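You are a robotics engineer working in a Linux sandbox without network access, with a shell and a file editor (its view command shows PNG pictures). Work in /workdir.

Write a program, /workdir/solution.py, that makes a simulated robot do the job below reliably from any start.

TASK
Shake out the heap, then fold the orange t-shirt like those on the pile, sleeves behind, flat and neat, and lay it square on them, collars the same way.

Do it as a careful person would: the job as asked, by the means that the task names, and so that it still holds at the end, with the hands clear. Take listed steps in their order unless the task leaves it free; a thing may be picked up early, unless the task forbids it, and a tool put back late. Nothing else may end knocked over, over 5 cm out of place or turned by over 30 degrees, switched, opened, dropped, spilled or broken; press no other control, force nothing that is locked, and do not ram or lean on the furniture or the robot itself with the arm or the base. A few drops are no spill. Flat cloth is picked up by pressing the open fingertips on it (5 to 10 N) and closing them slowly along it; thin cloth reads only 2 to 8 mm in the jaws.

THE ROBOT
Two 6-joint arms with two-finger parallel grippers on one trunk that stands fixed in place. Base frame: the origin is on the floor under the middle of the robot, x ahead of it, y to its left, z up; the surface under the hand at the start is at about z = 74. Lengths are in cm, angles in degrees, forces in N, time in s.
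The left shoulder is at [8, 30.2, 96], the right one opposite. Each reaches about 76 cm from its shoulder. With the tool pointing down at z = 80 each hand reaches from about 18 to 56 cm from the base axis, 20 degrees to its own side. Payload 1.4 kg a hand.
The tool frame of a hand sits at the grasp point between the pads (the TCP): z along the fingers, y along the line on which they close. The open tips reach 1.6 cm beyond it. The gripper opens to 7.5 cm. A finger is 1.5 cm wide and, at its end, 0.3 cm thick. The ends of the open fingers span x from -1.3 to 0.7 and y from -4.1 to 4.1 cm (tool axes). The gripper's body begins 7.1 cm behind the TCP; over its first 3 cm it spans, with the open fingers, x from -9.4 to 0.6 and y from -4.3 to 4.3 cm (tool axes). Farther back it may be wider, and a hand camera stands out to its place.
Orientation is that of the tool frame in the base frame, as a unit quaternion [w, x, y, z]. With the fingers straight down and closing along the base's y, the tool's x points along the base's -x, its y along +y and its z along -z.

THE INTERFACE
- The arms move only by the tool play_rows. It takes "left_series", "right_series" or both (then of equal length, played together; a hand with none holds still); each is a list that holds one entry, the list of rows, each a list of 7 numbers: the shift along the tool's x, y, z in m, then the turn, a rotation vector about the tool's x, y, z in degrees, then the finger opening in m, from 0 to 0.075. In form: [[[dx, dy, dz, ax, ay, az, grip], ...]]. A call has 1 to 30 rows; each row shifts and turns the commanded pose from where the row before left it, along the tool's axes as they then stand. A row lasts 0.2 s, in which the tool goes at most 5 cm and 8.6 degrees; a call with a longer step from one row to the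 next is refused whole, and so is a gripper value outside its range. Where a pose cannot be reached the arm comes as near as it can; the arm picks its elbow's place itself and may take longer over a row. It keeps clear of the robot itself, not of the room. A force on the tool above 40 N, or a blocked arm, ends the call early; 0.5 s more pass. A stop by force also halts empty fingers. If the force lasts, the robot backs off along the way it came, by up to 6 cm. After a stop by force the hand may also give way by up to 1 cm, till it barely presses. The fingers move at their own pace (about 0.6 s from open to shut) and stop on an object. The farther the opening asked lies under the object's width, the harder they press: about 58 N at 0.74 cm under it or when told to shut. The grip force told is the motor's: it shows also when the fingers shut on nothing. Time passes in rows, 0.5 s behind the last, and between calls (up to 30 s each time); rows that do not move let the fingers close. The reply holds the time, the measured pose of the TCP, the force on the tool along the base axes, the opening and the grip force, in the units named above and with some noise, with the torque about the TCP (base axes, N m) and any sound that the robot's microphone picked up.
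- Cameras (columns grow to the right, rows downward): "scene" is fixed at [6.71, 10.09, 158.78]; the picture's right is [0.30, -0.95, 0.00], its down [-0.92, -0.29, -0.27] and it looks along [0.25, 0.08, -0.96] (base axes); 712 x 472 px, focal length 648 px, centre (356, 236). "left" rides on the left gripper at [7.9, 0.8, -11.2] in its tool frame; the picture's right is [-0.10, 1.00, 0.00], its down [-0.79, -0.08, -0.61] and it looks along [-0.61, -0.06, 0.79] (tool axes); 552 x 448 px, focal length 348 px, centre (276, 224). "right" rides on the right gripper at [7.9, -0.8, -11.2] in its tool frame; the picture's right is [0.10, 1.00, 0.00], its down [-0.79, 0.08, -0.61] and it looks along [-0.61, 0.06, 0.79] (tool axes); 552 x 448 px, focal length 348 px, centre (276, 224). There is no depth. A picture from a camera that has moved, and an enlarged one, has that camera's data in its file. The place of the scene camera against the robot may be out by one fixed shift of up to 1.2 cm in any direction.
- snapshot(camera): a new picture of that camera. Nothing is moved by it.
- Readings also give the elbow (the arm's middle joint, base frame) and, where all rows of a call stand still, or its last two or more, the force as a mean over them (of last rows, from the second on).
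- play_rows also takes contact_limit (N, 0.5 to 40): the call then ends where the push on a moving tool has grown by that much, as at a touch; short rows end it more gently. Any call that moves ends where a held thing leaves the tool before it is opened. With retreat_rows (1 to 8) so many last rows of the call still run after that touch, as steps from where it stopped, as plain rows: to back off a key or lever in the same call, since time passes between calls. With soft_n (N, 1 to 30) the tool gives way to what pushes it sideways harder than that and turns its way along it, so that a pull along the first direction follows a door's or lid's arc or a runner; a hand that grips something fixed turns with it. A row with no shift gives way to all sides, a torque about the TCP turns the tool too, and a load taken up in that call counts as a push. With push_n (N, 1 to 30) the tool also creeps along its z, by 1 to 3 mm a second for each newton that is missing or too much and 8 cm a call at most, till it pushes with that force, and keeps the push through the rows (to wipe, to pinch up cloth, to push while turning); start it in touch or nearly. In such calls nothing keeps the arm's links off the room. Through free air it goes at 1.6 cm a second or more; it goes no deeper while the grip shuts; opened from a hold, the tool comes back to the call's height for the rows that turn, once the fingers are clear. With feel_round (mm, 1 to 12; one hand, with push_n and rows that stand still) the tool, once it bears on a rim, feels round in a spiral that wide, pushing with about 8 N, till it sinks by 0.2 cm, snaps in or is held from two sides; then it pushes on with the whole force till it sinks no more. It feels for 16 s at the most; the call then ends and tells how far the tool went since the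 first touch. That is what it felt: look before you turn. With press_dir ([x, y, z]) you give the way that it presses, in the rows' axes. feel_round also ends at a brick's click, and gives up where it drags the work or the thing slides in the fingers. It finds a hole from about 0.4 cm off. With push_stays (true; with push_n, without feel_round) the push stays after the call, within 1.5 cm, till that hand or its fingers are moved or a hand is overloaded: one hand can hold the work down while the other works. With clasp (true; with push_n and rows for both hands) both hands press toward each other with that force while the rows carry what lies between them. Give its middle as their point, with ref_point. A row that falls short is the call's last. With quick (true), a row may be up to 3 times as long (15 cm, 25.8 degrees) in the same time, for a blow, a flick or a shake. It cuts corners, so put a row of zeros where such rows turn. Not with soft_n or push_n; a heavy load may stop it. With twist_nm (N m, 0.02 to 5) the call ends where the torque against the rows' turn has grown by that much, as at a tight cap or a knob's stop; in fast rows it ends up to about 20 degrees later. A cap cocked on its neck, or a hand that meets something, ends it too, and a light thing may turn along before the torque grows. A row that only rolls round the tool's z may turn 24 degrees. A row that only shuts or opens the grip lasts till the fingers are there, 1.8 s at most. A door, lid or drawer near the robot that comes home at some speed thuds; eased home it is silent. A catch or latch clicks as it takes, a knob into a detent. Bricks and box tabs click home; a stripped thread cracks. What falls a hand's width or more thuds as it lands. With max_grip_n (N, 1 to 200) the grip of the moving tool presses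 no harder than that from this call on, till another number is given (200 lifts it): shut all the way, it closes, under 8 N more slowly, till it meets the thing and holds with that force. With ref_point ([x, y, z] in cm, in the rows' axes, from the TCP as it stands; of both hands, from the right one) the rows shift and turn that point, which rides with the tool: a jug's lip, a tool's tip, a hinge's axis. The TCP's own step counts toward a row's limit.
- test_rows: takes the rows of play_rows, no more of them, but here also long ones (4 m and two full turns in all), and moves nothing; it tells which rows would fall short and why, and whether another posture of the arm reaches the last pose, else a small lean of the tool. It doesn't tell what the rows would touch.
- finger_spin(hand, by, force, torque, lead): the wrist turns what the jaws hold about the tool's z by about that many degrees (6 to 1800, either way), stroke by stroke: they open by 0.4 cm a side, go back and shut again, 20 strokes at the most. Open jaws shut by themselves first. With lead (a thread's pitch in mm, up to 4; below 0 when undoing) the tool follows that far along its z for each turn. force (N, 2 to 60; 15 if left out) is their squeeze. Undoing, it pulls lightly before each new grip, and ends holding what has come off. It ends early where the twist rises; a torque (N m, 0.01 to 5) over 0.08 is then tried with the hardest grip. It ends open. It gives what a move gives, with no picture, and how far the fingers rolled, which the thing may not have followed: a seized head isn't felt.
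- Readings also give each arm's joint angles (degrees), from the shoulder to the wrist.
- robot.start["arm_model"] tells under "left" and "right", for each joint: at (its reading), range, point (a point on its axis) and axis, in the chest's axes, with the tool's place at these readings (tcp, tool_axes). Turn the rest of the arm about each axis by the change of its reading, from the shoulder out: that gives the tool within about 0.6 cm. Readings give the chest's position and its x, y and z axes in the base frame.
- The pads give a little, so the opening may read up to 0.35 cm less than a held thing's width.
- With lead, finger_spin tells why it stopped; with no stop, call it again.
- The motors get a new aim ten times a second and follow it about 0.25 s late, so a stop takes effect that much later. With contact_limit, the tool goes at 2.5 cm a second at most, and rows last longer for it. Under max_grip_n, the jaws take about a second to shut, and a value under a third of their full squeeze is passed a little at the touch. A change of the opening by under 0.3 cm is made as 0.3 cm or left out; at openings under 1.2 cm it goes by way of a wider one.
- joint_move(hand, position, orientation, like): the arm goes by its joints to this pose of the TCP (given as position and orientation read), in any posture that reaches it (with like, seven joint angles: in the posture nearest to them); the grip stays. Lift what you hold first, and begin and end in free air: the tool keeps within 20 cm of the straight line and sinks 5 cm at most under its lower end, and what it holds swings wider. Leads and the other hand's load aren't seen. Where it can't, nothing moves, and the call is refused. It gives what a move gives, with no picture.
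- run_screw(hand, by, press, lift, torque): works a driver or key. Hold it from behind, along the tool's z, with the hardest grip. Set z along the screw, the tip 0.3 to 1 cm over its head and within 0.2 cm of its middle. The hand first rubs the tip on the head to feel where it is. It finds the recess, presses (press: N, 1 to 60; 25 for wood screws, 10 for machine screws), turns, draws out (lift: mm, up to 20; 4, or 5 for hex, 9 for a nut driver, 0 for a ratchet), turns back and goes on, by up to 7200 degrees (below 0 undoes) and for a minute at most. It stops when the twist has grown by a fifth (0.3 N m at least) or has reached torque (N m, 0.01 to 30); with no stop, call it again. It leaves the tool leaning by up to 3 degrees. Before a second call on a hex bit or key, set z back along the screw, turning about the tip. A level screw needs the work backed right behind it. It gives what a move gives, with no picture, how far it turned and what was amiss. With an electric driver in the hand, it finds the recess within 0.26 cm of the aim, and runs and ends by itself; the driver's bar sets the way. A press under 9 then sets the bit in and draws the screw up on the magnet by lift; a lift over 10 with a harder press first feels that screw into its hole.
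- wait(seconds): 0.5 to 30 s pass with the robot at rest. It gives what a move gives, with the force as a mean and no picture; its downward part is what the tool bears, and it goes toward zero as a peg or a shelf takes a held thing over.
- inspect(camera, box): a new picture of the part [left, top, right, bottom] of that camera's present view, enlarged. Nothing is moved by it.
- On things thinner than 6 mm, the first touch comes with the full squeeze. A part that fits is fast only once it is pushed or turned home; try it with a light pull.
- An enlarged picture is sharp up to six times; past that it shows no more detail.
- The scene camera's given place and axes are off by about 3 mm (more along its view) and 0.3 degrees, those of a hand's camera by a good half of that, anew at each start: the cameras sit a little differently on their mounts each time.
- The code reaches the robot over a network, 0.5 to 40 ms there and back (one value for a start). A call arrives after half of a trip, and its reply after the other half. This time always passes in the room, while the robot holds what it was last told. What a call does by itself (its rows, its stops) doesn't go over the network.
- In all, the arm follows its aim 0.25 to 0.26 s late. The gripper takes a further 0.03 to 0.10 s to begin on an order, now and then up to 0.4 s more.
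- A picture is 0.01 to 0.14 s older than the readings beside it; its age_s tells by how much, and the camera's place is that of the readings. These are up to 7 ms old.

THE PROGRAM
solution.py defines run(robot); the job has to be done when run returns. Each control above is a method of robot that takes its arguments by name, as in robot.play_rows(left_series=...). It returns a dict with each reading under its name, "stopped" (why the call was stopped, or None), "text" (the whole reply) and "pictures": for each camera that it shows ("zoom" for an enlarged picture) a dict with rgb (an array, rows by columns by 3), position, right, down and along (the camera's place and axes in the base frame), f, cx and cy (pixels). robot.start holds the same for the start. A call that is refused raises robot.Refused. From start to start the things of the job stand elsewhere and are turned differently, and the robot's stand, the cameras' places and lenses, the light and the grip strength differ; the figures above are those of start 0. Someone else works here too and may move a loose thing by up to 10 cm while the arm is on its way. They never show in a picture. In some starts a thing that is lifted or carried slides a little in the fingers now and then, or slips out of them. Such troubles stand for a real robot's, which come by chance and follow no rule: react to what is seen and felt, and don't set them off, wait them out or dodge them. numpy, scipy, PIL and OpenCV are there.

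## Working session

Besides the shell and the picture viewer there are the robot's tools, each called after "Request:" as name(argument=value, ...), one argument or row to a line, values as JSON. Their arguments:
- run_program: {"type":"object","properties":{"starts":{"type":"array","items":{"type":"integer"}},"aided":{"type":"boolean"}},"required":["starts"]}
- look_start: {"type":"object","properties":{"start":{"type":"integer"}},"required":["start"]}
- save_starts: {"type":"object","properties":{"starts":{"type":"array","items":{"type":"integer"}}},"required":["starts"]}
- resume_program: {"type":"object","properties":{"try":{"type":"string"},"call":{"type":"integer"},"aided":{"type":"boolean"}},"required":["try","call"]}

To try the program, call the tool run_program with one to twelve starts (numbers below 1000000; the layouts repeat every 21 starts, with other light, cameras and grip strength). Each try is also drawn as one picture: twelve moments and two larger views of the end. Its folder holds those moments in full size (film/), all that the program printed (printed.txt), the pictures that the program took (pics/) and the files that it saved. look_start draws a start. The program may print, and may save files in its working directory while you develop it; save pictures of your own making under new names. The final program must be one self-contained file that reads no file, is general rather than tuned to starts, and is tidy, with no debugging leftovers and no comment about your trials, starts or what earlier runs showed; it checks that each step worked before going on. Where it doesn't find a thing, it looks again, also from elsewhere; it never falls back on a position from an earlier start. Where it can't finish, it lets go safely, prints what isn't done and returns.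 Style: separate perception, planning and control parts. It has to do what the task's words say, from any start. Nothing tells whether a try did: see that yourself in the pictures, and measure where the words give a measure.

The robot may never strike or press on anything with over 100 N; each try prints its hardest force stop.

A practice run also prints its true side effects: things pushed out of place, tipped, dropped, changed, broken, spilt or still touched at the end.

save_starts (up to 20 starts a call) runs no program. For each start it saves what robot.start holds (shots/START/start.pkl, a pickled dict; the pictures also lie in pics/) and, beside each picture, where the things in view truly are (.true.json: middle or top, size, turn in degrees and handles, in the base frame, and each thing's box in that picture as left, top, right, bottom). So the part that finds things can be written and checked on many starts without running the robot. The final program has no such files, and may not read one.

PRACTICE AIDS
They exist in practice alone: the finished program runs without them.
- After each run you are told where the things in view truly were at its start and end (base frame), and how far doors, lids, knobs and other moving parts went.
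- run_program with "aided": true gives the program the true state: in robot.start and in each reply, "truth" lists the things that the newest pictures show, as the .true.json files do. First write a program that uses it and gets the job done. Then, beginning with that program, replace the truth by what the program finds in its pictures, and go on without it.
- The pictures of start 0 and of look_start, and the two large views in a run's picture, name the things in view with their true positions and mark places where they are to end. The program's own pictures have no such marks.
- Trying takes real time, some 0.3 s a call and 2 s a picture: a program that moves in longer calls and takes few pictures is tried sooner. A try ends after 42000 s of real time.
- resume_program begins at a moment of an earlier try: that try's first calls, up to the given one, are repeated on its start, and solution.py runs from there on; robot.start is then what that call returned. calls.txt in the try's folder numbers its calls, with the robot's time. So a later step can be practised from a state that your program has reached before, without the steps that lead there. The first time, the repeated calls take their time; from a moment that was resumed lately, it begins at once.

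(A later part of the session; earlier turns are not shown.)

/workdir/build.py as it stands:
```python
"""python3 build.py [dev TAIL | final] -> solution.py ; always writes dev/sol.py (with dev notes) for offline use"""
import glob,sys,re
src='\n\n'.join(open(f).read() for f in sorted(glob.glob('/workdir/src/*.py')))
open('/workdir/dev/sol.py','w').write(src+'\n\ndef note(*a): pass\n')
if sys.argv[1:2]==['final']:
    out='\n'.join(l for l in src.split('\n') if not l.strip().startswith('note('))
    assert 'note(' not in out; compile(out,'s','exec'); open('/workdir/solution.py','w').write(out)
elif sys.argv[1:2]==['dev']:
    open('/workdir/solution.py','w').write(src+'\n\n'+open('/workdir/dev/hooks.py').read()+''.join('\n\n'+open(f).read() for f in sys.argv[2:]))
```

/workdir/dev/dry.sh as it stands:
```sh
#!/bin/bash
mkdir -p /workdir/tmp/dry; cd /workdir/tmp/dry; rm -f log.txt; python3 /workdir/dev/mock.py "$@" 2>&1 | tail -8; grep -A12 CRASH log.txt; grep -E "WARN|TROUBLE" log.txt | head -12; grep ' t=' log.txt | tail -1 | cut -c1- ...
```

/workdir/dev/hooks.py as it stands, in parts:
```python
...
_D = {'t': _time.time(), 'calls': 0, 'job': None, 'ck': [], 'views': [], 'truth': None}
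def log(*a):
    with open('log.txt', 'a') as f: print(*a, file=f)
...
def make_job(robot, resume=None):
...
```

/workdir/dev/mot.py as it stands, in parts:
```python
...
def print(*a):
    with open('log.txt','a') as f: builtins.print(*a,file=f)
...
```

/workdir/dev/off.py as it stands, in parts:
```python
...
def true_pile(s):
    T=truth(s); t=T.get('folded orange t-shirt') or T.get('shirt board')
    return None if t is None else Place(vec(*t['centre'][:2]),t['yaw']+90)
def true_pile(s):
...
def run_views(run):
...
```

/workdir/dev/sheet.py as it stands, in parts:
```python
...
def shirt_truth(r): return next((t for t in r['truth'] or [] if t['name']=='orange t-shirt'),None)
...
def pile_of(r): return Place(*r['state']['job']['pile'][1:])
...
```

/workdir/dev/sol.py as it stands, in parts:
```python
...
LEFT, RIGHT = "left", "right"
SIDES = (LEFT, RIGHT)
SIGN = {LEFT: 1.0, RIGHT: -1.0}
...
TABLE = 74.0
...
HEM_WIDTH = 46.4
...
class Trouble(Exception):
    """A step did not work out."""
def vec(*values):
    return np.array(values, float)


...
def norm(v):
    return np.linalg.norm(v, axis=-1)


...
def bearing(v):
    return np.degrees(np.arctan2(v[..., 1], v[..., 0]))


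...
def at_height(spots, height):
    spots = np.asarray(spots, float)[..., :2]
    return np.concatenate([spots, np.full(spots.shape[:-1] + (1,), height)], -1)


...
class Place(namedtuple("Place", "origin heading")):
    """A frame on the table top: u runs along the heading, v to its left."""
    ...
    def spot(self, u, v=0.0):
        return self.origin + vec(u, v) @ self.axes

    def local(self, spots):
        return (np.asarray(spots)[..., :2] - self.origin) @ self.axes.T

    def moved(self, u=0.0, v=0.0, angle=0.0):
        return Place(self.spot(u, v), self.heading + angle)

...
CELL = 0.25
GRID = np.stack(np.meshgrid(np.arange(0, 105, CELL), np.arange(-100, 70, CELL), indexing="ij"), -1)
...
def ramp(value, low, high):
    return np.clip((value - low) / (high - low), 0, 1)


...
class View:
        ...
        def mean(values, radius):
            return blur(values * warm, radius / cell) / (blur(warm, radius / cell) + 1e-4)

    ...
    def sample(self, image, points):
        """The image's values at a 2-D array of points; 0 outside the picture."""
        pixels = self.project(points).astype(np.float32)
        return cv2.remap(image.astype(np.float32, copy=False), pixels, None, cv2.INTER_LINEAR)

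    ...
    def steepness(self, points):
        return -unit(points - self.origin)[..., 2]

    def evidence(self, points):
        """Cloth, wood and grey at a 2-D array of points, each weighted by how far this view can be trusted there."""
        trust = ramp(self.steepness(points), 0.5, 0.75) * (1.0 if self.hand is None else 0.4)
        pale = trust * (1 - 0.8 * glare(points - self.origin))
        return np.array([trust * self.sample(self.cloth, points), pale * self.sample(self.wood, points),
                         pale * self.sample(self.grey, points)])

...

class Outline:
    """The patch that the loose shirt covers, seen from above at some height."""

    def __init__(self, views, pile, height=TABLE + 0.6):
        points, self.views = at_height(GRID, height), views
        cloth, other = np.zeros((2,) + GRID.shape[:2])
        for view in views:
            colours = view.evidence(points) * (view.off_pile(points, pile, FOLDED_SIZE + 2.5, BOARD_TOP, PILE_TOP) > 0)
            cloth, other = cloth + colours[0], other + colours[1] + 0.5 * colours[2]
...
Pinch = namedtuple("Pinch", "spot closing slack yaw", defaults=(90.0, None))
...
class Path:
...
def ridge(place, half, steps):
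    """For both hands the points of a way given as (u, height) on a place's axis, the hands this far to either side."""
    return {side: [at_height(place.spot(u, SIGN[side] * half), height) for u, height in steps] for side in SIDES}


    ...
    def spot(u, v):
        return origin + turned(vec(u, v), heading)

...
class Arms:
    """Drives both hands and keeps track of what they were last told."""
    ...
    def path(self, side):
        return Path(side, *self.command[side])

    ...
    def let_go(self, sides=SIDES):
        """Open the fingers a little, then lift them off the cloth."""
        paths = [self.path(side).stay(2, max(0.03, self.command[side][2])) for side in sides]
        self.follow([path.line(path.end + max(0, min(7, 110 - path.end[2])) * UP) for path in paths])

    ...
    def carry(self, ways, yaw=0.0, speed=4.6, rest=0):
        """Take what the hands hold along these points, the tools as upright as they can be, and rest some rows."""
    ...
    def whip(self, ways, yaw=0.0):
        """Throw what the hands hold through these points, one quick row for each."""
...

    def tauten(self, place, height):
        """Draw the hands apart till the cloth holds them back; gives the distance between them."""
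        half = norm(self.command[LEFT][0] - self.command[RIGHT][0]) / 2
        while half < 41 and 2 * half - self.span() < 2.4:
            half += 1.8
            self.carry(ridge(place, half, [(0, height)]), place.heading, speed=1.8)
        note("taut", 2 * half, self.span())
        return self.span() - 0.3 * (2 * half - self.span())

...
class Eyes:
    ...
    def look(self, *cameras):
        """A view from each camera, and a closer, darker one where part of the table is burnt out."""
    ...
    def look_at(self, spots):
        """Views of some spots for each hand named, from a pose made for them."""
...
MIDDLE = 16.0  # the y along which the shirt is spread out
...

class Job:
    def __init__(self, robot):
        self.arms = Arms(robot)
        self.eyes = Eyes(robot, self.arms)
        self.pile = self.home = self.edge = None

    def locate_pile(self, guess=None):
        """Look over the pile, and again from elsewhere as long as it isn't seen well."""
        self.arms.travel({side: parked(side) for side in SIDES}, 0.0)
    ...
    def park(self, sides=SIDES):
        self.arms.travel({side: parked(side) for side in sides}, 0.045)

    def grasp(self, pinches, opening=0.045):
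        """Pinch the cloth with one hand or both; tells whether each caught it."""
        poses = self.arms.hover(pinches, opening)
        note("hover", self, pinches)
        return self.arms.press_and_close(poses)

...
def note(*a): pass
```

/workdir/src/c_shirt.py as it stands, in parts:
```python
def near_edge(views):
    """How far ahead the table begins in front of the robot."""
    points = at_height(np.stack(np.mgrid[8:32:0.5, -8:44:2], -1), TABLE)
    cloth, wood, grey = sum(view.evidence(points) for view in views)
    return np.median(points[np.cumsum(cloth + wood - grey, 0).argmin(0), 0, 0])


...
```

View /workdir/tmp/m.png

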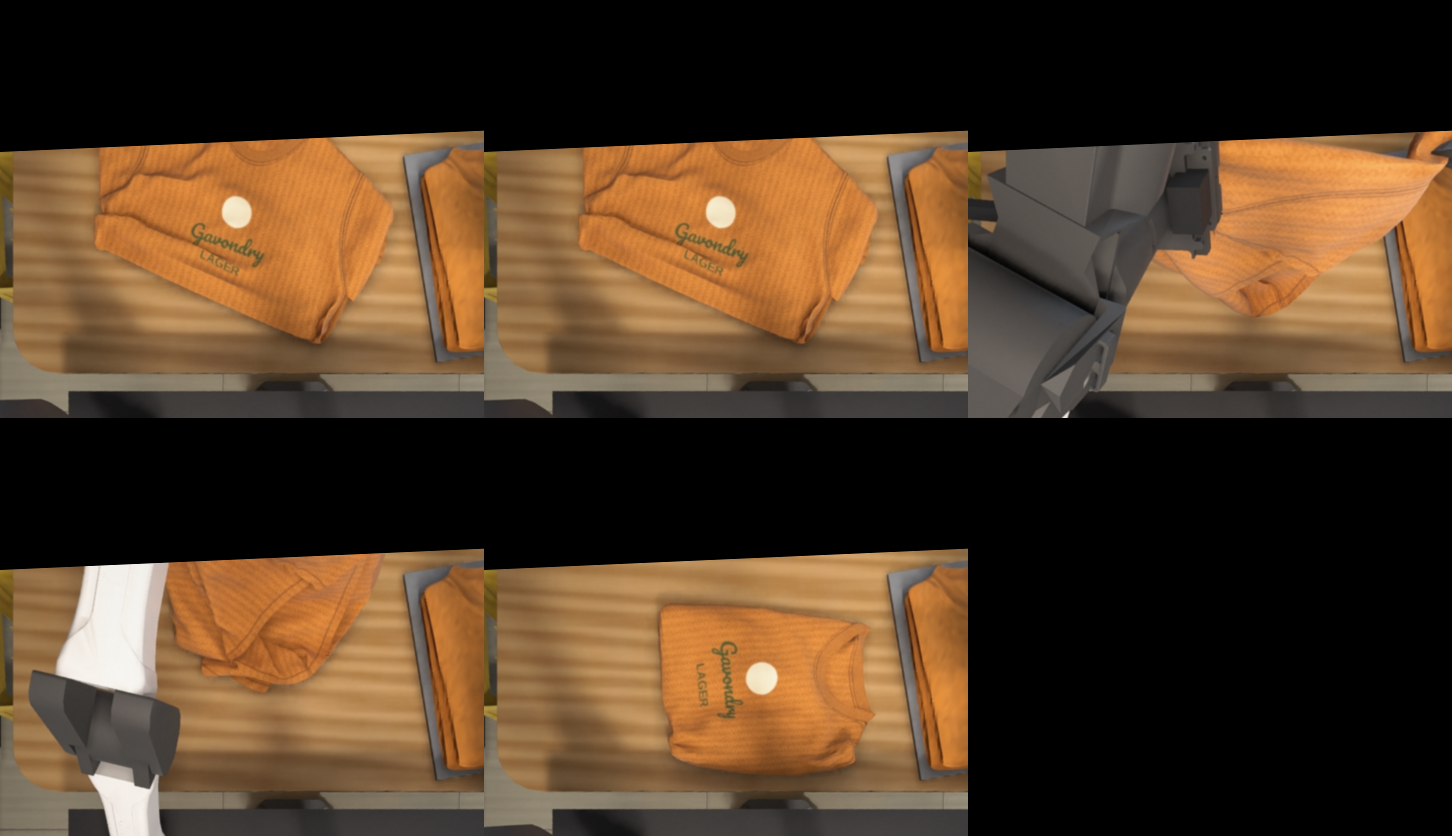

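```bash
cd /workdir; python3 - <<'E'
import re
p='src/c_shirt.py'; s=open(p).read()
s=s.replace('''class Outline:''','''def find_dot(views, height):
    """The middle of the pale disc that is printed on the shirt's chest, or None."""
    points = at_height(GRID[::2, ::2], height)
    radius = norm(np.stack(np.mgrid[-10:11, -10:11], -1) * 2 * CELL)
    core, ring = (np.float32(part / part.sum()) for part in (radius < 2.4, (radius > 3.5) & (radius < 4.8)))
    found = []
    for view in views:
        blue, cloth, free = (view.sample(image, points) for image in (np.log(view.rgb[..., 2] + 14), view.cloth, view.free))
        score = (cv2.filter2D(blue, -1, core - ring) * ramp(cv2.filter2D(cloth, -1, ring), 0.2, 0.5)
                 * (cv2.filter2D(free, -1, core + ring) > 1.8) * (view.steepness(points) > 0.45))
        peak = (score > 0.85 * score.max()) & (norm(points - points.reshape(-1, 3)[score.argmax()]) < 3)
        note("dot", score.max(), points.reshape(-1, 3)[score.argmax()])
        if score.max() > 0.55:
            found.append(points[peak].mean(0)[:2])
    return np.median(found, 0) if found else None


def straight_line(along, across):
    """Offset and slant of the line that most of these points follow, and how far they stray from it."""
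    fit = least_squares(lambda p: across - p[0] - p[1] * along, (np.median(across), 0.0), loss="cauchy", f_scale=0.5)
    return fit.x[0], np.degrees(np.arctan(fit.x[1])), np.percentile(np.abs(fit.fun), 85)


class Outline:''')
s+='''
    def ends(self, place, lines):
        """Where the cloth begins and ends along a place's axis, on lines at these distances to its left."""
        u, v = place.local(self.spots).T
        strips = [u[np.abs(v - line) < 0.5] for line in lines]
        if not all(len(strip) for strip in strips):
            raise Trouble("the shirt does not lie where it was put")
        return np.array([(strip.min(), strip.max()) for strip in strips]).T

    def sides(self, place, lines):
        """The cloth's right and left edges on lines across a place's axis."""
        return self.ends(place.moved(angle=90), -np.asarray(lines))

    def body(self, corners):
        """For a spread shirt: its frame, from the middle of the hem toward the collar, and its edges at the cross fold."""
        place, lines = Place(np.mean(corners, 0), bearing(corners[0] - corners[1]) - 90), np.arange(5.0, 33)
        for _ in range(2):
            right, left = self.sides(place, lines)
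            offset, slant, _ = straight_line(lines, (left + right) / 2)
            place = place.moved(0, offset, slant)
        hem = self.ends(place, np.linspace(-19, 19, 14))[0]
        right, left = self.sides(place, lines)
        width = np.median((left - right)[-10:])
        note("body", place, width, np.percentile(left - right, 15), np.round(hem, 1), np.round(right[::3], 1), np.round(left[::3], 1))
        if width < HEM_WIDTH - 3 or width > HEM_WIDTH + 3 or abs(hem[:4].mean() - hem[-4:].mean()) > 4:
            return None
        return place.moved(np.median(hem)), {LEFT: np.median(left[-6:-1]), RIGHT: np.median(right[-6:-1])}

    def top_half(self, place, dot):
        """For a shirt folded across: its frame, from the middle of the fold toward the collar, and its length."""
        lines = np.linspace(-18, 18, 19)
        offset, slant, stray = straight_line(lines, self.ends(place, lines)[0])
        place = place.moved(offset, 0, -slant)
        right, left = np.median(self.sides(place, np.arange(2.0, 6)), 1)
        place = place.moved(0, (left + right) / 2)
        far = self.ends(place, lines)[1]
        note("top", place, stray, left - right, place.local(dot), np.round(far, 1))
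        return place, far[4:-4].max()
'''
open(p,'w').write(s)

p='src/e_control.py'; s=open(p).read()
s=s.replace('''    def tauten(self, place, height):
        """Draw the hands apart till the cloth holds them back; gives the distance between them."""
        half = norm(self.command[LEFT][0] - self.command[RIGHT][0]) / 2
        while half < 41 and 2 * half - self.span() < 2.4:
            half += 1.8
            self.carry(ridge(place, half, [(0, height)]), place.heading, speed=1.8)
''','''    def tauten(self, place, height, step=1.8):
        """Draw the hands apart till the cloth holds them back; gives the distance between them."""
        half = norm(self.command[LEFT][0] - self.command[RIGHT][0]) / 2
        while half < 41 and 2 * half - self.span() < 2.4:
            half += step
            self.carry(ridge(place, half, [(0, height)]), place.heading, speed=1.8)
''')
open(p,'w').write(s)

p='src/f_task.py'; s=open(p).read()
s+='''
    def survey(self, place, length):
        """Views of the shirt where it lies on a place, with the hands' cameras for what the fixed one misses."""
        self.park()
        views = self.eyes.look("scene")
        spots = np.array([place.spot(u, v) for u in np.linspace(-2, length, 9) for v in np.linspace(-26, 26, 9)])
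        for side in SIDES:
            unseen = sum(view.evidence(at_height(spots, TABLE)[None]).sum(0)[0] for view in views) < 0.15
            if unseen.sum() > 2:
                views += self.eyes.look_at({side: spots[unseen]})
        return views

    def take_cross_line(self, body, edges):
        """Pinch both side seams where the shirt is to be folded across and lift it; gives the distance between the hands."""
        if not self.grasp({side: Pinch(body.spot(CROSS_FOLD, edges[side] - 1.4 * SIGN[side]), body.heading + 90, 25, body.heading)
                           for side in SIDES}, 0.05):
            raise Trouble("a side seam was missed")
        half = self.arms.span() / 2
        self.arms.carry(ridge(body.moved(CROSS_FOLD), half, [(0, 84), (0, 112)]), body.heading)
        self.arms.carry(ridge(self.bench.moved(8), half, [(0, 120)]), self.bench.heading)
        return self.arms.tauten(self.bench.moved(8), 120, 0.8)
'''
s=s.replace('''class Job:''','''CROSS_FOLD = 31.2


class Job:''').replace("self.pile = self.home = self.edge = None","self.pile = self.home = self.edge = self.bench = None")
open(p,'w').write(s)
E
cat > dev/t_k.py <<'E'
def tr(job, place):
    job.eyes.look('scene'); t=[x for x in _D['last']['truth'] if x['name']=='orange t-shirt'][0]
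    log('   LOCAL', [np.round(place.local(vec(*c)),1).tolist() for c in t['own_corners']+[t['neck']]], t['lies_open'], t['top_z'])
def go(robot):
    job = make_job(robot, '038_start48'); A=job.arms
    views = job.survey(Place(vec(24, MIDDLE), 0.0), 52)
    views += job.eyes.look_at({LEFT: np.array([(x,y) for x in (55,65,75) for y in (0,16,32)],float)})
    o = Outline(views, job.pile); dot = find_dot(views, TABLE+0.4); corners = o.hem()
    body, edges = o.body(corners); note('res', body, edges, body.local(dot))
    job.bench = P = Place(vec(37, 35), -42.0)
    span = job.take_cross_line(body, edges); half = span/2+0.3
    V = [((8,120), [(20,120),(32,115),(34,121),(33,112),(32,100),(29,89)], [(15,81),(3,78.5),(0,77.3)]),
         ((4,118), [(10,118),(24,117),(35,118),(35,119),(33,107),(27,98),(19,93)], [(8,85),(0,77.5)]),
         ((35,113), [], [(34,108),(27,103.5),(-1,79),(-2,77.3)]),
         ((35,115), [(29,109),(19,101),(9,92),(3,85)], [(0,80),(-2,77.3)]),
         ((8,120), [(20,120),(32,115),(34,121),(33,112),(31,102),(26,98)], [(16,97),(0,79),(-1,77.3)])]
    for start, quick, drag in V:
        log('VARIANT', start, quick, drag)
        A.carry(ridge(P, half, [(min(start[0],20),108), start]), P.heading, rest=5)
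        if quick: A.whip(ridge(P, half, quick), P.heading)
        A.carry(ridge(P, half, drag), P.heading, speed=3.5)
        tr(job, P.moved(drag[-1][0]))
    A.let_go()
    views = job.survey(P, 40); o = Outline(views, job.pile); o.top_half(P, find_dot(views, TABLE+0.8))
E
python3 build.py dev dev/t_k.py; cd dev; cat > /workdir/tmp/b.py <<'E'
import sys; sys.path.insert(0,'/workdir/dev')
from sheet import *
import sol
sol.note=lambda k,*a: print('  ',k,*[(f'({x.origin[0]:.1f},{x.origin[1]:.1f},{x.heading:.1f})' if isinstance(x, Place) else np.round(x,2) if isinstance(x,(float,np.floating)) else x) for x in a]) if k not in('outline','view') else None
for s in (48,61,42,47,53,55,60):
    run=f'038_start{s}'; R=run_views(run); k=[k for k,r in enumerate(R) if r['camera']=='scene' and not r['zoom']][-1]
    V=[r['load']() for r in R[k:]]; print(s, shirt_truth(R[k])['own_corners'][:2]); t=time.time()
    o=Outline(V,pile_of(R[k])); d=find_dot(V,74.4); c=o.hem(); b=o.body(c) if c else None
    print(b, None if d is None or not b else b[0].local(d), round(time.time()-t,2))
E
python3 /workdir/tmp/b.py; cat /workdir/dev/mock.py
```

```text
48 [[20.7, 38.2, 74.2], [23.4, -6.5, 75.0]]
   dot 1.11 [ 49.  -36.5  74.4]
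   hem (array([20. , 37.5]), array([23. , -6.5])) 0.32
   body (21.4,16.7,1.0) 47.51 46.77 [ 1.   1.3  1.1  0.9  0.7  0.5  0.3  0.1  0.1 -0.1 -0.  -0.2 -0.6 -1.4] [-23.5 -23.6 -23.4 -23.4 -23.2 -23.5 -23.6 -23.9 -23.7 -24. ] [23.2 23.4 23.6 23.6 23.5 23.5 23.4 23.9 23.8 23.5]
(Place(origin=array([21.6, 16.7]), heading=np.float64(0.9561448886722531)), {'left': np.float64(23.80432802273486), 'right': np.float64(-23.680714555839547)}) [ 26.4 -53.4] 0.16
61 [[22.5, 37.5, 75.4], [23.9, -6.5, 75.0]]
   dot 1.09 [70.  16.5 74.4]
   dot 0.89 [ 45.5 -32.5  74.4]
   hem (array([22.8, 38.8]), array([24.2, -5.8])) 0.36
   body (23.5,17.0,0.3) 48.0 47.25 [-0.8 -0.8 -0.8 -0.8 -1.  -1.  -1.  -1.  -1.  -0.9 -0.9 -0.9 -0.9 -1.1] [-23.5 -23.5 -23.8 -24.  -24.  -24.1 -24.1 -24.1 -23.9 -23.9] [23.8 24.  23.7 23.7 23.7 23.7 23.9 23.9 24.1 24.1]
(Place(origin=array([22.5, 17. ]), heading=np.float64(0.2844251845982453)), {'left': np.float64(24.14048230647589), 'right': np.float64(-23.85396213091793)}) [ 34.9 -25.1] 0.24
42 [[25.0, -4.9, 74.1], [22.9, 36.0, 74.5]]
   dot 1.14 [ 46.5 -40.   74.4]
   hem None 1.0
None None 0.13
47 [[22.4, -7.7, 74.2], [23.3, 38.3, 74.2]]
   dot 1.86 [ 46.5 -34.   74.4]
   hem (array([22.5, 39. ]), array([22.8, -7. ])) 0.29
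   body (22.6,16.1,1.4) 47.89 47.78 [-0.6 -0.8 -0.7 -0.6 -0.6 -0.5 -0.7 -0.6 -0.5 -0.7 -0.6 -0.6 -0.5 -0.7] [-24.  -24.1 -23.9 -24.  -24.  -24.1 -23.9 -24.  -23.8 -23.9] [24.  24.  23.9 24.1 24.  24.2 24.1 24.  23.9 23.9]
(Place(origin=array([22. , 16.1]), heading=np.float64(1.4147152223139041)), {'left': np.float64(23.747100068930216), 'right': np.float64(-23.88038241821774)}) [ 23.  -50.9] 0.14
53 [[25.4, -5.4, 74.1], [23.5, 37.5, 74.8]]
   dot 0.95 [ 30.  -30.5  74.4]
   hem (array([21.2, 36.8]), array([24. , -6.2])) 0.36
   body (22.6,15.6,-0.3) 47.25 45.75 [-0.3 -0.3 -0.3 -0.6 -0.8 -0.8 -0.9 -0.9 -1.1 -1.1 -1.2 -1.2 -1.4 -1.7] [-22.5 -22.8 -23.  -23.3 -23.5 -23.5 -23.5 -23.7 -23.7 -23.7] [23.2 23.  22.7 23.2 23.5 23.5 23.3 23.6 23.8 23.8]
(Place(origin=array([21.7, 15.6]), heading=np.float64(-0.27269512997352385)), {'left': np.float64(23.81362135252627), 'right': np.float64(-23.685840659839602)}) [  8.5 -46. ] 0.14
55 [[24.3, -7.0, 74.2], [24.8, 38.2, 74.2]]
   dot 0.99 [ 41.  -34.5  74.4]
   dot 1.24 [ 39.5 -34.5  74.4]
   hem (array([22. , 37.8]), array([23., -8.])) 0.34
   body (22.5,15.0,-1.7) 42.54 42.52 [ 0.6  0.5  0.2 -0.2 -0.3 -0.6 -1.  -1.  -1.4 -1.7 -2.1 -1.9 -2.  -2.1] [-22.9 -22.5 -22.2 -22.3 -22.  -21.6 -21.5 -21.5 -20.9 -21. ] [23.4 23.3 22.4 22.  21.5 21.1 21.  21.3 21.7 22. ]
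None None 0.25
60 [[22.4, -4.4, 74.2], [25.1, 35.4, 74.1]]
   dot 1.17 [ 38.  -39.   74.4]
   hem (array([21.5, 35.8]), array([22. , -4.2])) 0.57
   body (21.8,15.7,4.0) 45.17 42.92 [-1.6 -1.2 -0.7 -0.5 -0.3 -0.1 -0.1  0.3  0.5  0.5  0.7  0.9  0.8  0.8] [-21.1 -21.6 -21.8 -21.7 -21.9 -22.4 -22.4 -22.6 -22.8 -22.7] [20.6 21.1 21.9 22.2 22.4 22.5 22.8 22.6 22.4 22.2]
(Place(origin=array([21.9, 15.7]), heading=np.float64(4.037776204811388)), {'left': np.float64(22.495439804311246), 'right': np.float64(-22.81827795996859)}) [ 12.1 -55.5] 0.13
"dry run: python3 dev/mock.py START  (kinematics only; pictures are rendered from a toy world)"
import sys, pickle, json, runpy, os, numpy as np
sys.path.insert(0,'/workdir/dev')
from off import *
class Refused(Exception): pass
class Mock:
    Refused=Refused
    def __init__(s,i):
        s.start=pickle.load(open(f'/workdir/shots/{i}/start.pkl','rb')); s.clock=0; s.i=i; s.pose={}
        for a in SIDES:
            w,x,y,z=s.start[a+'_orientation']; s.pose[a]=[vec(*s.start[a+'_position']),Rotation.from_quat([x,y,z,w]).as_matrix(),.075]
    def reply(s):
        r=dict(s.start); r['pictures']={}; r['text']=''; r['clock']=round(s.clock,1); r['stopped']=None
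        for a,(p,R,g) in s.pose.items():
            q=Rotation.from_matrix(R).as_quat(); r[a+'_position']=list(p); r[a+'_orientation']=[q[3],*q[:3]]; r[a+'_finger_gap']=max(g*100,0.3)
        return r
    def play_rows(s,left_series=None,right_series=None,quick=False,**kw):
        for a,ser in (('left',left_series),('right',right_series)):
            if ser is None: continue
            rows=ser[0]; assert 1<=len(rows)<=30; k=3 if quick else 1
            for i,row in enumerate(rows):
                if np.linalg.norm(row[:3])>.05*k+1e-9 or np.linalg.norm(row[3:6])>8.6*k or not 0<=row[6]<=.075: raise Refused(f'{a} {i} {row}')
                p,R,_=s.pose[a]; s.pose[a]=[p+R@vec(*row[:3])*100,R@Rotation.from_rotvec(row[3:6],degrees=True).as_matrix(),row[6]]
        s.clock+=.2*len(rows)+.5
        return s.reply()
    def wait(s,seconds): s.clock+=seconds; return s.reply()
    def snapshot(s,camera): return {'pictures':{camera:s.start['pictures'][camera]}}
    def inspect(s,camera,box): return {'pictures':{'zoom':s.start['pictures'][camera]}}
if __name__=='__main__':
    G={}; exec(open('/workdir/solution.py').read(),G); G['START']=int(sys.argv[1]); G['true_pile']=true_pile
    if len(sys.argv)>2: exec(open(sys.argv[2]).read(),G)
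    G['run'](Mock(int(sys.argv[1])))
```

```bash
cd /workdir; python3 - <<'E'
p='src/c_shirt.py'; s=open(p).read()
a=s.index('def find_dot'); b=s.index('def straight_line')
s=s[:a]+'''def find_dot(views, near, height):
    """The middle of the pale disc that is printed on the shirt's chest, if it shows near this spot."""
    offsets = np.stack(np.mgrid[-32:33, -32:33], -1) * 0.5
    points, radius = at_height(near + offsets, height), norm(offsets[22:-22, 22:-22])
    core, ring = (np.float32(part / part.sum()) for part in (radius < 2.4, (radius > 3.5) & (radius < 4.8)))
    found = []
    for view in views:
        blue, cloth, free = (view.sample(image, points) for image in (np.log(view.rgb[..., 2] + 14), view.cloth, view.free))
        score = (cv2.filter2D(blue, -1, core - ring) * ramp(cv2.filter2D(cloth, -1, ring), 0.2, 0.5) * (norm(offsets) < 11)
                 * (cv2.filter2D(free, -1, core + ring) > 1.7) * (view.steepness(points) > 0.45))
        note("dot", score.max(), points.reshape(-1, 3)[score.argmax()])
        if score.max() > 0.55:
            found.append(points[score > 0.85 * score.max()].mean(0)[:2])
    return np.median(found, 0) if found else None


'''+s[b:]
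s=s.replace("(strip.min(), strip.max()) for","(strip.min() + HALO, strip.max() - HALO) for")
s=s.replace('''def near_edge(views):''','''HALO = 0.6  # how far an outline lies outside the cloth's true edge


def near_edge(views):''')
a=s.index('    def body(self'); b=s.index('    def top_half')
s=s[:a]+'''    def body(self, place):
        """For a shirt spread out from this place: its frame at the middle of the hem, and its width if it lies flat."""
        lines = np.arange(5.0, 33)
        for _ in range(2):
            right, left = self.sides(place, lines)
            offset, slant, _ = straight_line(lines, (left + right) / 2)
            place = place.moved(0, offset, slant)
        hem = self.ends(place, np.linspace(-18, 18, 13))[0]
        right, left = self.sides(place, lines)
        width = np.median((left - right)[-9:])
        note("body", place, width, np.percentile(left - right, 15), np.round(hem, 1), np.round(right[::3], 1), np.round(left[::3], 1))
        flat = abs(width - HEM_WIDTH) < 2 and np.percentile(left - right, 15) > HEM_WIDTH - 4 and np.ptp(hem) < 5
        return place.moved(np.median(hem), np.median((left + right)[-9:]) / 2), width if flat else None

'''+s[b:]
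open(p,'w').write(s)
p='src/f_task.py'; s=open(p).read()
s=s.replace("take_cross_line(self, body, edges)","take_cross_line(self, body, width)").replace("edges[side] - 1.4 * SIGN[side]","(width / 2 - 1.3) * SIGN[side]")
open(p,'w').write(s)
p='dev/t_k.py'; s=open(p).read()
s=s.replace("dot = find_dot(views, TABLE+0.4); corners = o.hem()","dot = find_dot(views, vec(69,MIDDLE), TABLE+0.4)").replace("o.body(corners)","o.body(Place(vec(24,MIDDLE),0.0))").replace("find_dot(views, TABLE+0.8)","find_dot(views, P.spot(14), TABLE+0.8)")
open(p,'w').write(s)
E
python3 build.py dev dev/t_k.py; sed -i 's/d=find_dot(V,74.4); c=o.hem(); b=o.body(c) if c else None/d=find_dot(V,vec(69,16),74.4); b=o.body(Place(vec(24,16),0.0))/' tmp/b.py; python3 tmp/b.py | grep -v '^(Pl.*None [0-9.]*$' | cut -c1-200
cat > tmp/fake3.py <<'E'
import pickle as pk
_mk=make_job
def make_job(robot,resume=None):
    job=_mk(robot); job.pile=job.home=Place(*true_pile(START)); job.edge=19.; return job
Outline.body=lambda self,place:(place.moved(-1.5),46.4)
Outline.top_half=lambda self,place,dot:(place,36.5)
find_dot=lambda views,near,h: near
def _t(self,place,h,step=1.8):
    return norm(self.command[LEFT][0]-self.command[RIGHT][0])+.5
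Arms.tauten=_t
def tr(*a): pass
E
bash dev/dry.sh 6 /workdir/tmp/fake3.py; cut -c1-170 tmp/dry/log.txt | head -30
```

```text
48 [[20.7, 38.2, 74.2], [23.4, -6.5, 75.0]]
   dot 1.1 [66.5 17.  74.4]
   body (24.0,16.8,0.8) 46.32 45.81 [-0.9 -0.8 -0.8 -1.3 -1.5 -1.7 -1.9 -1.9 -2.1 -2.  -2.2 -2.4 -3.2] [-23.  -22.8 -22.9 -22.9 -22.9 -23.  -23.3 -23.1 -23.1 -23.4] [22.8 23.  22.7 22.9 22.9 23.1 23.3
(Place(origin=array([22.1, 16.8]), heading=np.float64(0.7689207358674766)), np.float64(46.31585234169148)) [44.2 -0.5] 0.12
61 [[22.5, 37.5, 75.4], [23.9, -6.5, 75.0]]
   dot 1.21 [75.5 24.5 74.4]
   dot 1.16 [61.5  8.5 74.4]
   body (24.0,16.9,0.3) 46.8 46.06 [-0.8 -0.5 -0.7 -1.  -0.9 -0.9 -0.9 -0.9 -0.9 -0.8 -0.8 -0.8 -1. ] [-22.9 -22.9 -23.2 -23.2 -23.4 -23.5 -23.5 -23.3 -23.3 -23.3] [23.2 23.4 22.9 22.9 23.1 23.1 23.3 
(Place(origin=array([23.1, 17.1]), heading=np.float64(0.3468893703721362)), np.float64(46.802147437939475)) [44.7 -1.9] 0.19
42 [[25.0, -4.9, 74.1], [22.9, 36.0, 74.5]]
   dot 1.21 [77.5 19.  74.4]
   body (24.0,15.3,0.8) 45.81 45.57 [-1.4 -1.6  4.7  5.  -1.7 -2.2 -2.4 -2.4 -2.6 -2.5 -2.  -1.7 -1.9] [-22.5 -22.8 -23.1 -23.2 -23.2 -23.3 -23.1 -22.9 -22.7 -22.7] [22.8 23.2 22.9 23.1 23.1 23.  22.7
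(Place(origin=array([22.1, 15.4]), heading=np.float64(0.8493331831781076)), None) [54.1  4.5] 0.1
47 [[22.4, -7.7, 74.2], [23.3, 38.3, 74.2]]
   dot 1.29 [60.5 13.  74.4]
   body (24.0,16.1,1.5) 46.59 46.59 [-1.6 -1.5 -1.5 -1.4 -1.3 -1.5 -1.4 -1.3 -1.5 -1.4 -1.3 -1.3 -1.4] [-23.4 -23.5 -23.6 -23.4 -23.5 -23.3 -23.4 -23.5 -23.3 -23.1] [23.2 23.6 23.5 23.7 23.4 23.5 23.7
(Place(origin=array([22.6, 16. ]), heading=np.float64(1.4897952396472876)), np.float64(46.58585693929756)) [39.2  0.7] 0.1
53 [[25.4, -5.4, 74.1], [23.5, 37.5, 74.8]]
   dot 1.2 [68.5 13.  74.4]
   body (24.0,15.5,-0.1) 46.3 44.8 [-1.1 -1.1 -1.4 -1.6 -1.6 -1.6 -1.7 -1.7 -1.9 -1.9 -1.9 -2.2 -2.4] [-22.1 -22.4 -22.4 -22.6 -22.9 -22.9 -22.9 -23.1 -23.1 -23.1] [22.2 22.7 22.4 22.4 22.7 22.7 23.2 
(Place(origin=array([22.3, 15.5]), heading=np.float64(-0.09241125575955728)), np.float64(46.3003414371363)) [44.4  0.2] 0.09
55 [[24.3, -7.0, 74.2], [24.8, 38.2, 74.2]]
   dot 1.29 [70.5 20.  74.4]
   dot 0.0 [53.   0.  74.4]
   body (24.0,14.8,-1.1) 41.32 41.32 [-0.6 -0.6 -0.9 -1.2 -1.5 -1.6 -1.9 -2.2 -2.5 -2.6 -2.9 -2.9 -2.8] [-21.9 -21.8 -21.7 -21.2 -21.1 -20.8 -21.  -20.5 -20.4 -20.1] [23.  22.3 21.8 21.1 20.7 20.2 20.
(Place(origin=array([22.1, 15.1]), heading=np.float64(-1.1038089219443643)), None) [48.1  1.5] 0.18
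60 [[22.4, -4.4, 74.2], [25.1, 35.4, 74.1]]
   dot 1.28 [67.5 10.  74.4]
   body (24.0,16.0,3.3) 44.13 42.43 [-3.  -2.6 -2.1 -2.  -2.  -1.6 -1.4 -1.3 -1.3 -1.2 -1.  -1.1 -1.1] [-21.  -21.2 -21.4 -21.6 -21.7 -21.7 -21.8 -22.2 -21.9 -22.1] [20.4 20.9 21.3 21.6 21.7 22.3 22.1
(Place(origin=array([22.6, 15.9]), heading=np.float64(3.3364373598303083)), None) [44.7 -4.4] 0.1
CRASH Traceback (most recent call last):
  File "<string>", line 1287, in run
  File "<string>", line 1302, in go
  File "<string>", line 4, in make_job
TypeError: Place() argument after * must be an iterable, not NoneType

CRASH Traceback (most recent call last):
  File "<string>", line 1287, in run
  File "<string>", line 1302, in go
  File "<string>", line 4, in make_job
TypeError: Place() argument after * must be an iterable, not NoneType
```

```bash
cd /workdir; python3 - <<'E'
p='src/c_shirt.py'; s=open(p).read()
a=s.index('        score = (cv2.filter2D(blue'); b=s.index('        note("dot"')
s=s[:a]+'''        inside, round_it = (cv2.filter2D(blue * free, -1, part) / (cv2.filter2D(free, -1, part) + 1e-3) for part in (core, ring))
        score = ((inside - round_it) * (cv2.filter2D(cloth, -1, ring) > 0.4) * (cv2.filter2D(free, -1, core) > 0.9)
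                 * (view.steepness(points) > 0.45) * (norm(offsets) < 11))
'''+s[b:]
s=s.replace("np.ptp(hem) < 5","np.ptp(np.sort(hem)[2:-2]) < 4")
open(p,'w').write(s)
E
python3 build.py dev dev/t_k.py; python3 tmp/b.py | grep -v body | cut -c1-200; ls shots; bash dev/dry.sh 3 /workdir/tmp/fake3.py; cut -c1-170 tmp/dry/log.txt | head -30
```

```text
48 [[20.7, 38.2, 74.2], [23.4, -6.5, 75.0]]
   dot 1.1 [66.5 17.  74.4]
(Place(origin=array([22.1, 16.8]), heading=np.float64(0.7689207358674766)), np.float64(46.31585234169148)) [44.2 -0.5] 0.12
61 [[22.5, 37.5, 75.4], [23.9, -6.5, 75.0]]
   dot 1.09 [70.  16.5 74.4]
   dot 0.06 [59.5 11.  74.4]
(Place(origin=array([23.1, 17.1]), heading=np.float64(0.3468893703721362)), np.float64(46.802147437939475)) [46.7 -0.6] 0.19
42 [[25.0, -4.9, 74.1], [22.9, 36.0, 74.5]]
   dot 0.07 [68.   5.5 74.4]
(Place(origin=array([22.1, 15.4]), heading=np.float64(0.8493331831781076)), np.float64(45.809659300769674)) None 0.1
47 [[22.4, -7.7, 74.2], [23.3, 38.3, 74.2]]
   dot 0.06 [59.5 13.  74.4]
(Place(origin=array([22.6, 16. ]), heading=np.float64(1.4897952396472876)), np.float64(46.58585693929756)) None 0.1
53 [[25.4, -5.4, 74.1], [23.5, 37.5, 74.8]]
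   dot 0.03 [67.5 12.5 74.4]
(Place(origin=array([22.3, 15.5]), heading=np.float64(-0.09241125575955728)), np.float64(46.3003414371363)) None 0.1
55 [[24.3, -7.0, 74.2], [24.8, 38.2, 74.2]]
   dot 0.08 [69.5 20.5 74.4]
   dot 0.0 [53.   0.  74.4]
(Place(origin=array([22.1, 15.1]), heading=np.float64(-1.1038089219443643)), None) None 0.2
60 [[22.4, -4.4, 74.2], [25.1, 35.4, 74.1]]
   dot 0.08 [66.5 11.  74.4]
(Place(origin=array([22.6, 15.9]), heading=np.float64(3.3364373598303083)), None) None 0.1
0
1
10
11
12
13
14
15
16
17
18
19
2
20
21
22
23
24
25
26
27
28
29
3
30
31
32
33
34
35
36
37
38
39
4
5
6
7
8
9
WARN reach whip left [ 77.6  29.3 121. ] 6 -4.0
WARN reach whip left [ 78.4  28.7 118. ] 6 -4.2
WARN reach whip left [ 77.6  29.3 121. ] 6 -4.0
#26 [travel<park<survey] 0s t=54.6 | l [ 18.2  53.  100. ] e
#1 [travel<park<survey] 0s t=1.5 | l [ 18.2  53.  100. ] e[0. 0. 0.] 0d F[0 0 1] g4.5 | r [ 18.2 -53.  100. ] e[0. 0. 0.] 0d F[ 0  0 -1] g4.5
#2 see scene
#3 [travel<look_at] 0s t=3.8 | l [ 52.4  37.5 109. ] e[0. 0. 0.] 0d F[0 0 1] g0.3
#4 see left
   res (22.5,16.0,0.0) 46.4 [46.5  0. ]
#5 [travel<hover<grasp] 0s t=6.7 | l [53.5 37.9 77.6] e[0. 0. 0.] 0d F[0 0 1] g5.0 | r [53.3 -5.9 77.5] e[0. 0. 0.] 0d F[ 0  0 -1] g5.0
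   hover l [53.7 37.9] c90 r [53.7 -5.9] c90
#6 see left
#7 see right
#8 [press_and_close<grasp<take_cross_line] 0s t=9.0 | l [50.9 37.4 72.7] e[0. 0. 0.] 0d F[0 0 1] g0.3 | r [50.3 -7.4 72. ] e[0. 0. 0.] 0d F[ 0  0 -1] g0.3
#9 [carry<take_cross_line] 0s t=11.3 | l [ 53.7  38.4 112. ] e[0. 0. 0.] 0d F[0 0 1] g0.3 | r [ 53.7  -6.4 112. ] e[0. 0. 0.] 0d F[ 0  0 -1] g0.3
#10 [carry<take_cross_line] 0s t=13.4 | l [ 58.   46.3 120. ] e[0. 0. 0.] 0d F[0 0 1] g0.3 | r [ 27.9  13.  120. ] e[-0.  0.  0.] 0d F[ 0  0 -1] g0.3
VARIANT (8, 120) [(20, 120), (32, 115), (34, 121), (33, 112), (32, 100), (29, 89)] [(15, 81), (3, 78.5), (0, 77.3)]
#11 [carry] 0s t=16.1 | l [ 58.3  46.7 120. ] e[0. 0. 0.] 0d F[0 0 1] g0.3 | r [ 27.6  12.6 120. ] e[-0.  0.  0.] 0d F[ 0  0 -1] g0.3
WARN reach whip left [ 77.6  29.3 121. ] 6 -4.0
#12 [whip] 0s t=17.8 | l [73.9 32.7 89. ] e[0. 0. 0.] 0d F[0 0 1] g0.3 | r [43.2 -1.5 89. ] e[ 0.  0. -0.] 0d F[ 0  0 -1] g0.3
#13 [carry] 0s t=20.3 | l [52.4 52.1 77.3] e[0. 0. 0.] 0d F[0 0 1] g0.3 | r [21.6 17.9 77.3] e[ 0.  0. -0.] 0d F[ 0  0 -1] g0.3
VARIANT (4, 118) [(10, 118), (24, 117), (35, 118), (35, 119), (33, 107), (27, 98), (19, 93)] [(8, 85), (0, 77.5)]
#14 [carry] 0s t=23.8 | l [ 55.3  49.4 118. ] e[0. 0. 0.] 0d F[0 0 1] g0.3 | r [ 24.6  15.2 118. ] e[ 0.  0. -0.] 0d F[ 0  0 -1] g0.3
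WARN reach whip left [ 78.4  28.7 118. ] 6 -4.2
#15 [whip] 0s t=25.7 | l [66.5 39.4 93. ] e[-0.  0.  0.] 0d F[0 0 1] g0.3 | r [35.7  5.2 93. ] e[ 0.  0. -0.] 0d F[ 0  0 -1] g0.3
#16 [carry] 0s t=27.6 | l [52.4 52.1 77.5] e[ 0. -0.  0.] 0d F[0 0 1] g0.3 | r [21.6 17.9 77.5] e[ 0.  0. -0.] 0d F[ 0  0 -1] g0.3
VARIANT (35, 113) [] [(34, 108), (27, 103.5), (-1, 79), (-2, 77.3)]
#17 [carry] 0s t=31.7 | l [ 78.4  28.7 113. ] e[-0.  0.  0.] 0d F[0 0 1] g0.3 | r [ 47.6  -5.5 113. ] e[ 0.  0. -0.] 0d F[ 0  0 -1] g0.3
#18 [carry] 0s t=35.4 | l [50.9 53.4 77.3] e[0. 0. 0.] 0d F[0 0 1] g0.3 | r [20.1 19.3 77.3] e[-0.  0. -0.] 0d F[ 0  0 -1] g0.3
VARIANT (35, 115) [(29, 109), (19, 101), (9, 92), (3, 85)] [(0, 80), (-2, 77.3)]
#19 [carry] 0s t=39.7 | l [ 78.4  28.7 115. ] e[-0.  0.  0.] 0d F[0 0 1] g0.3 | r [ 47.6  -5.5 115. ] e[ 0.  0. -0.] 0d F[ 0  0 -1] g0.3
#20 [whip] 0s t=41.0 | l [54.6 50.1 85. ] e[ 0. -0.  0.] 0d F[0 0 1] g0.3 | r [23.9 15.9 85. ] e[-0.  0. -0.] 0d F[ 0  0 -1] g0.3
#21 [carry] 0s t=42.5 | l [50.9 53.4 77.3] e[ 0. -0.  0.] 0d F[0 0 1] g0.3 | r [20.1 19.3 77.3] e[-0.  0. -0.] 0d F[ 0  0 -1] g0.3
VARIANT (8, 120) [(20, 120), (32, 115), (34, 121), (33, 112), (31, 102), (26, 98)] [(16, 97), (0, 79), (-1, 77.3)]
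```

```bash
cd /workdir; sed -i 's/Place(vec(37, 35), -42.0)/Place(vec(36, 33), -38.0)/; s/(35,118),(35,119)/(34,118),(34,119)/; s/(35,113), \[\], \[(34,108)/(34,113), [], [(33,108)/; s/((35,115)/((34,115)/' dev/t_k.py; python3 build.py dev dev/t_k.py;  bash dev/dry.sh 3 /workdir/tmp/fake3.py; tail -3 runs/038_start48/calls.txt | cut -c1-200
```

```text
#26 [travel<park<survey] 0s t=54.2 | l [ 18.2  53.  100. ] e
69 104.9 s play_rows
70 107.1 s play_rows
71 107.1 s snapshot
```

Request:
resume_program(
  try="038_start48",
  call=71,
  aided=true,
)

```text
start 48: the program ran to its end; ended at 166 s after 35 calls; force stops 0; side effects: none; picture: runs/039_start48/film.png
truly, at the start (base frame, cm): orange t-shirt middle [31.4, 18.5, 78.1], its own corners (two of the hem, then the upper outer ends) [[21.9, 17.2, 74.9], [32.2, 20.7, 74.1], [22.7, 7.8, 74.8], [23.8, 24.9, 74.1]], the middle of its top edge [42.0, 15.1, 74.4], 12% lying open; folded orange t-shirt middle [51.0, -35.1, 77.9], turned -98.0 degrees; folded orange t-shirt middle [50.5, -34.4, 76.0], turned -101.0 degrees; shirt board middle [50.9, -34.8, 74.5], turned -100.0 degrees
truly, at the end (base frame, cm): orange t-shirt middle [45.4, 25.3, 74.8], its own corners (two of the hem, then the upper outer ends) [[71.0, 32.1, 74.2], [38.9, -2.3, 75.8], [36.9, -0.9, 74.4], [60.4, 43.0, 74.6]], the middle of its top edge [62.3, 17.9, 74.2], 48% lying open; folded orange t-shirt middle [51.0, -35.1, 77.9], turned -98.0 degrees; folded orange t-shirt middle [50.5, -34.4, 76.0], turned -101.0 degrees
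truly, parts that move: left curtain slides from 0 (shut) to 806 (open) mm: 644.6 at the start, 644.6 to 644.6 on the way, 644.6 at the end
```

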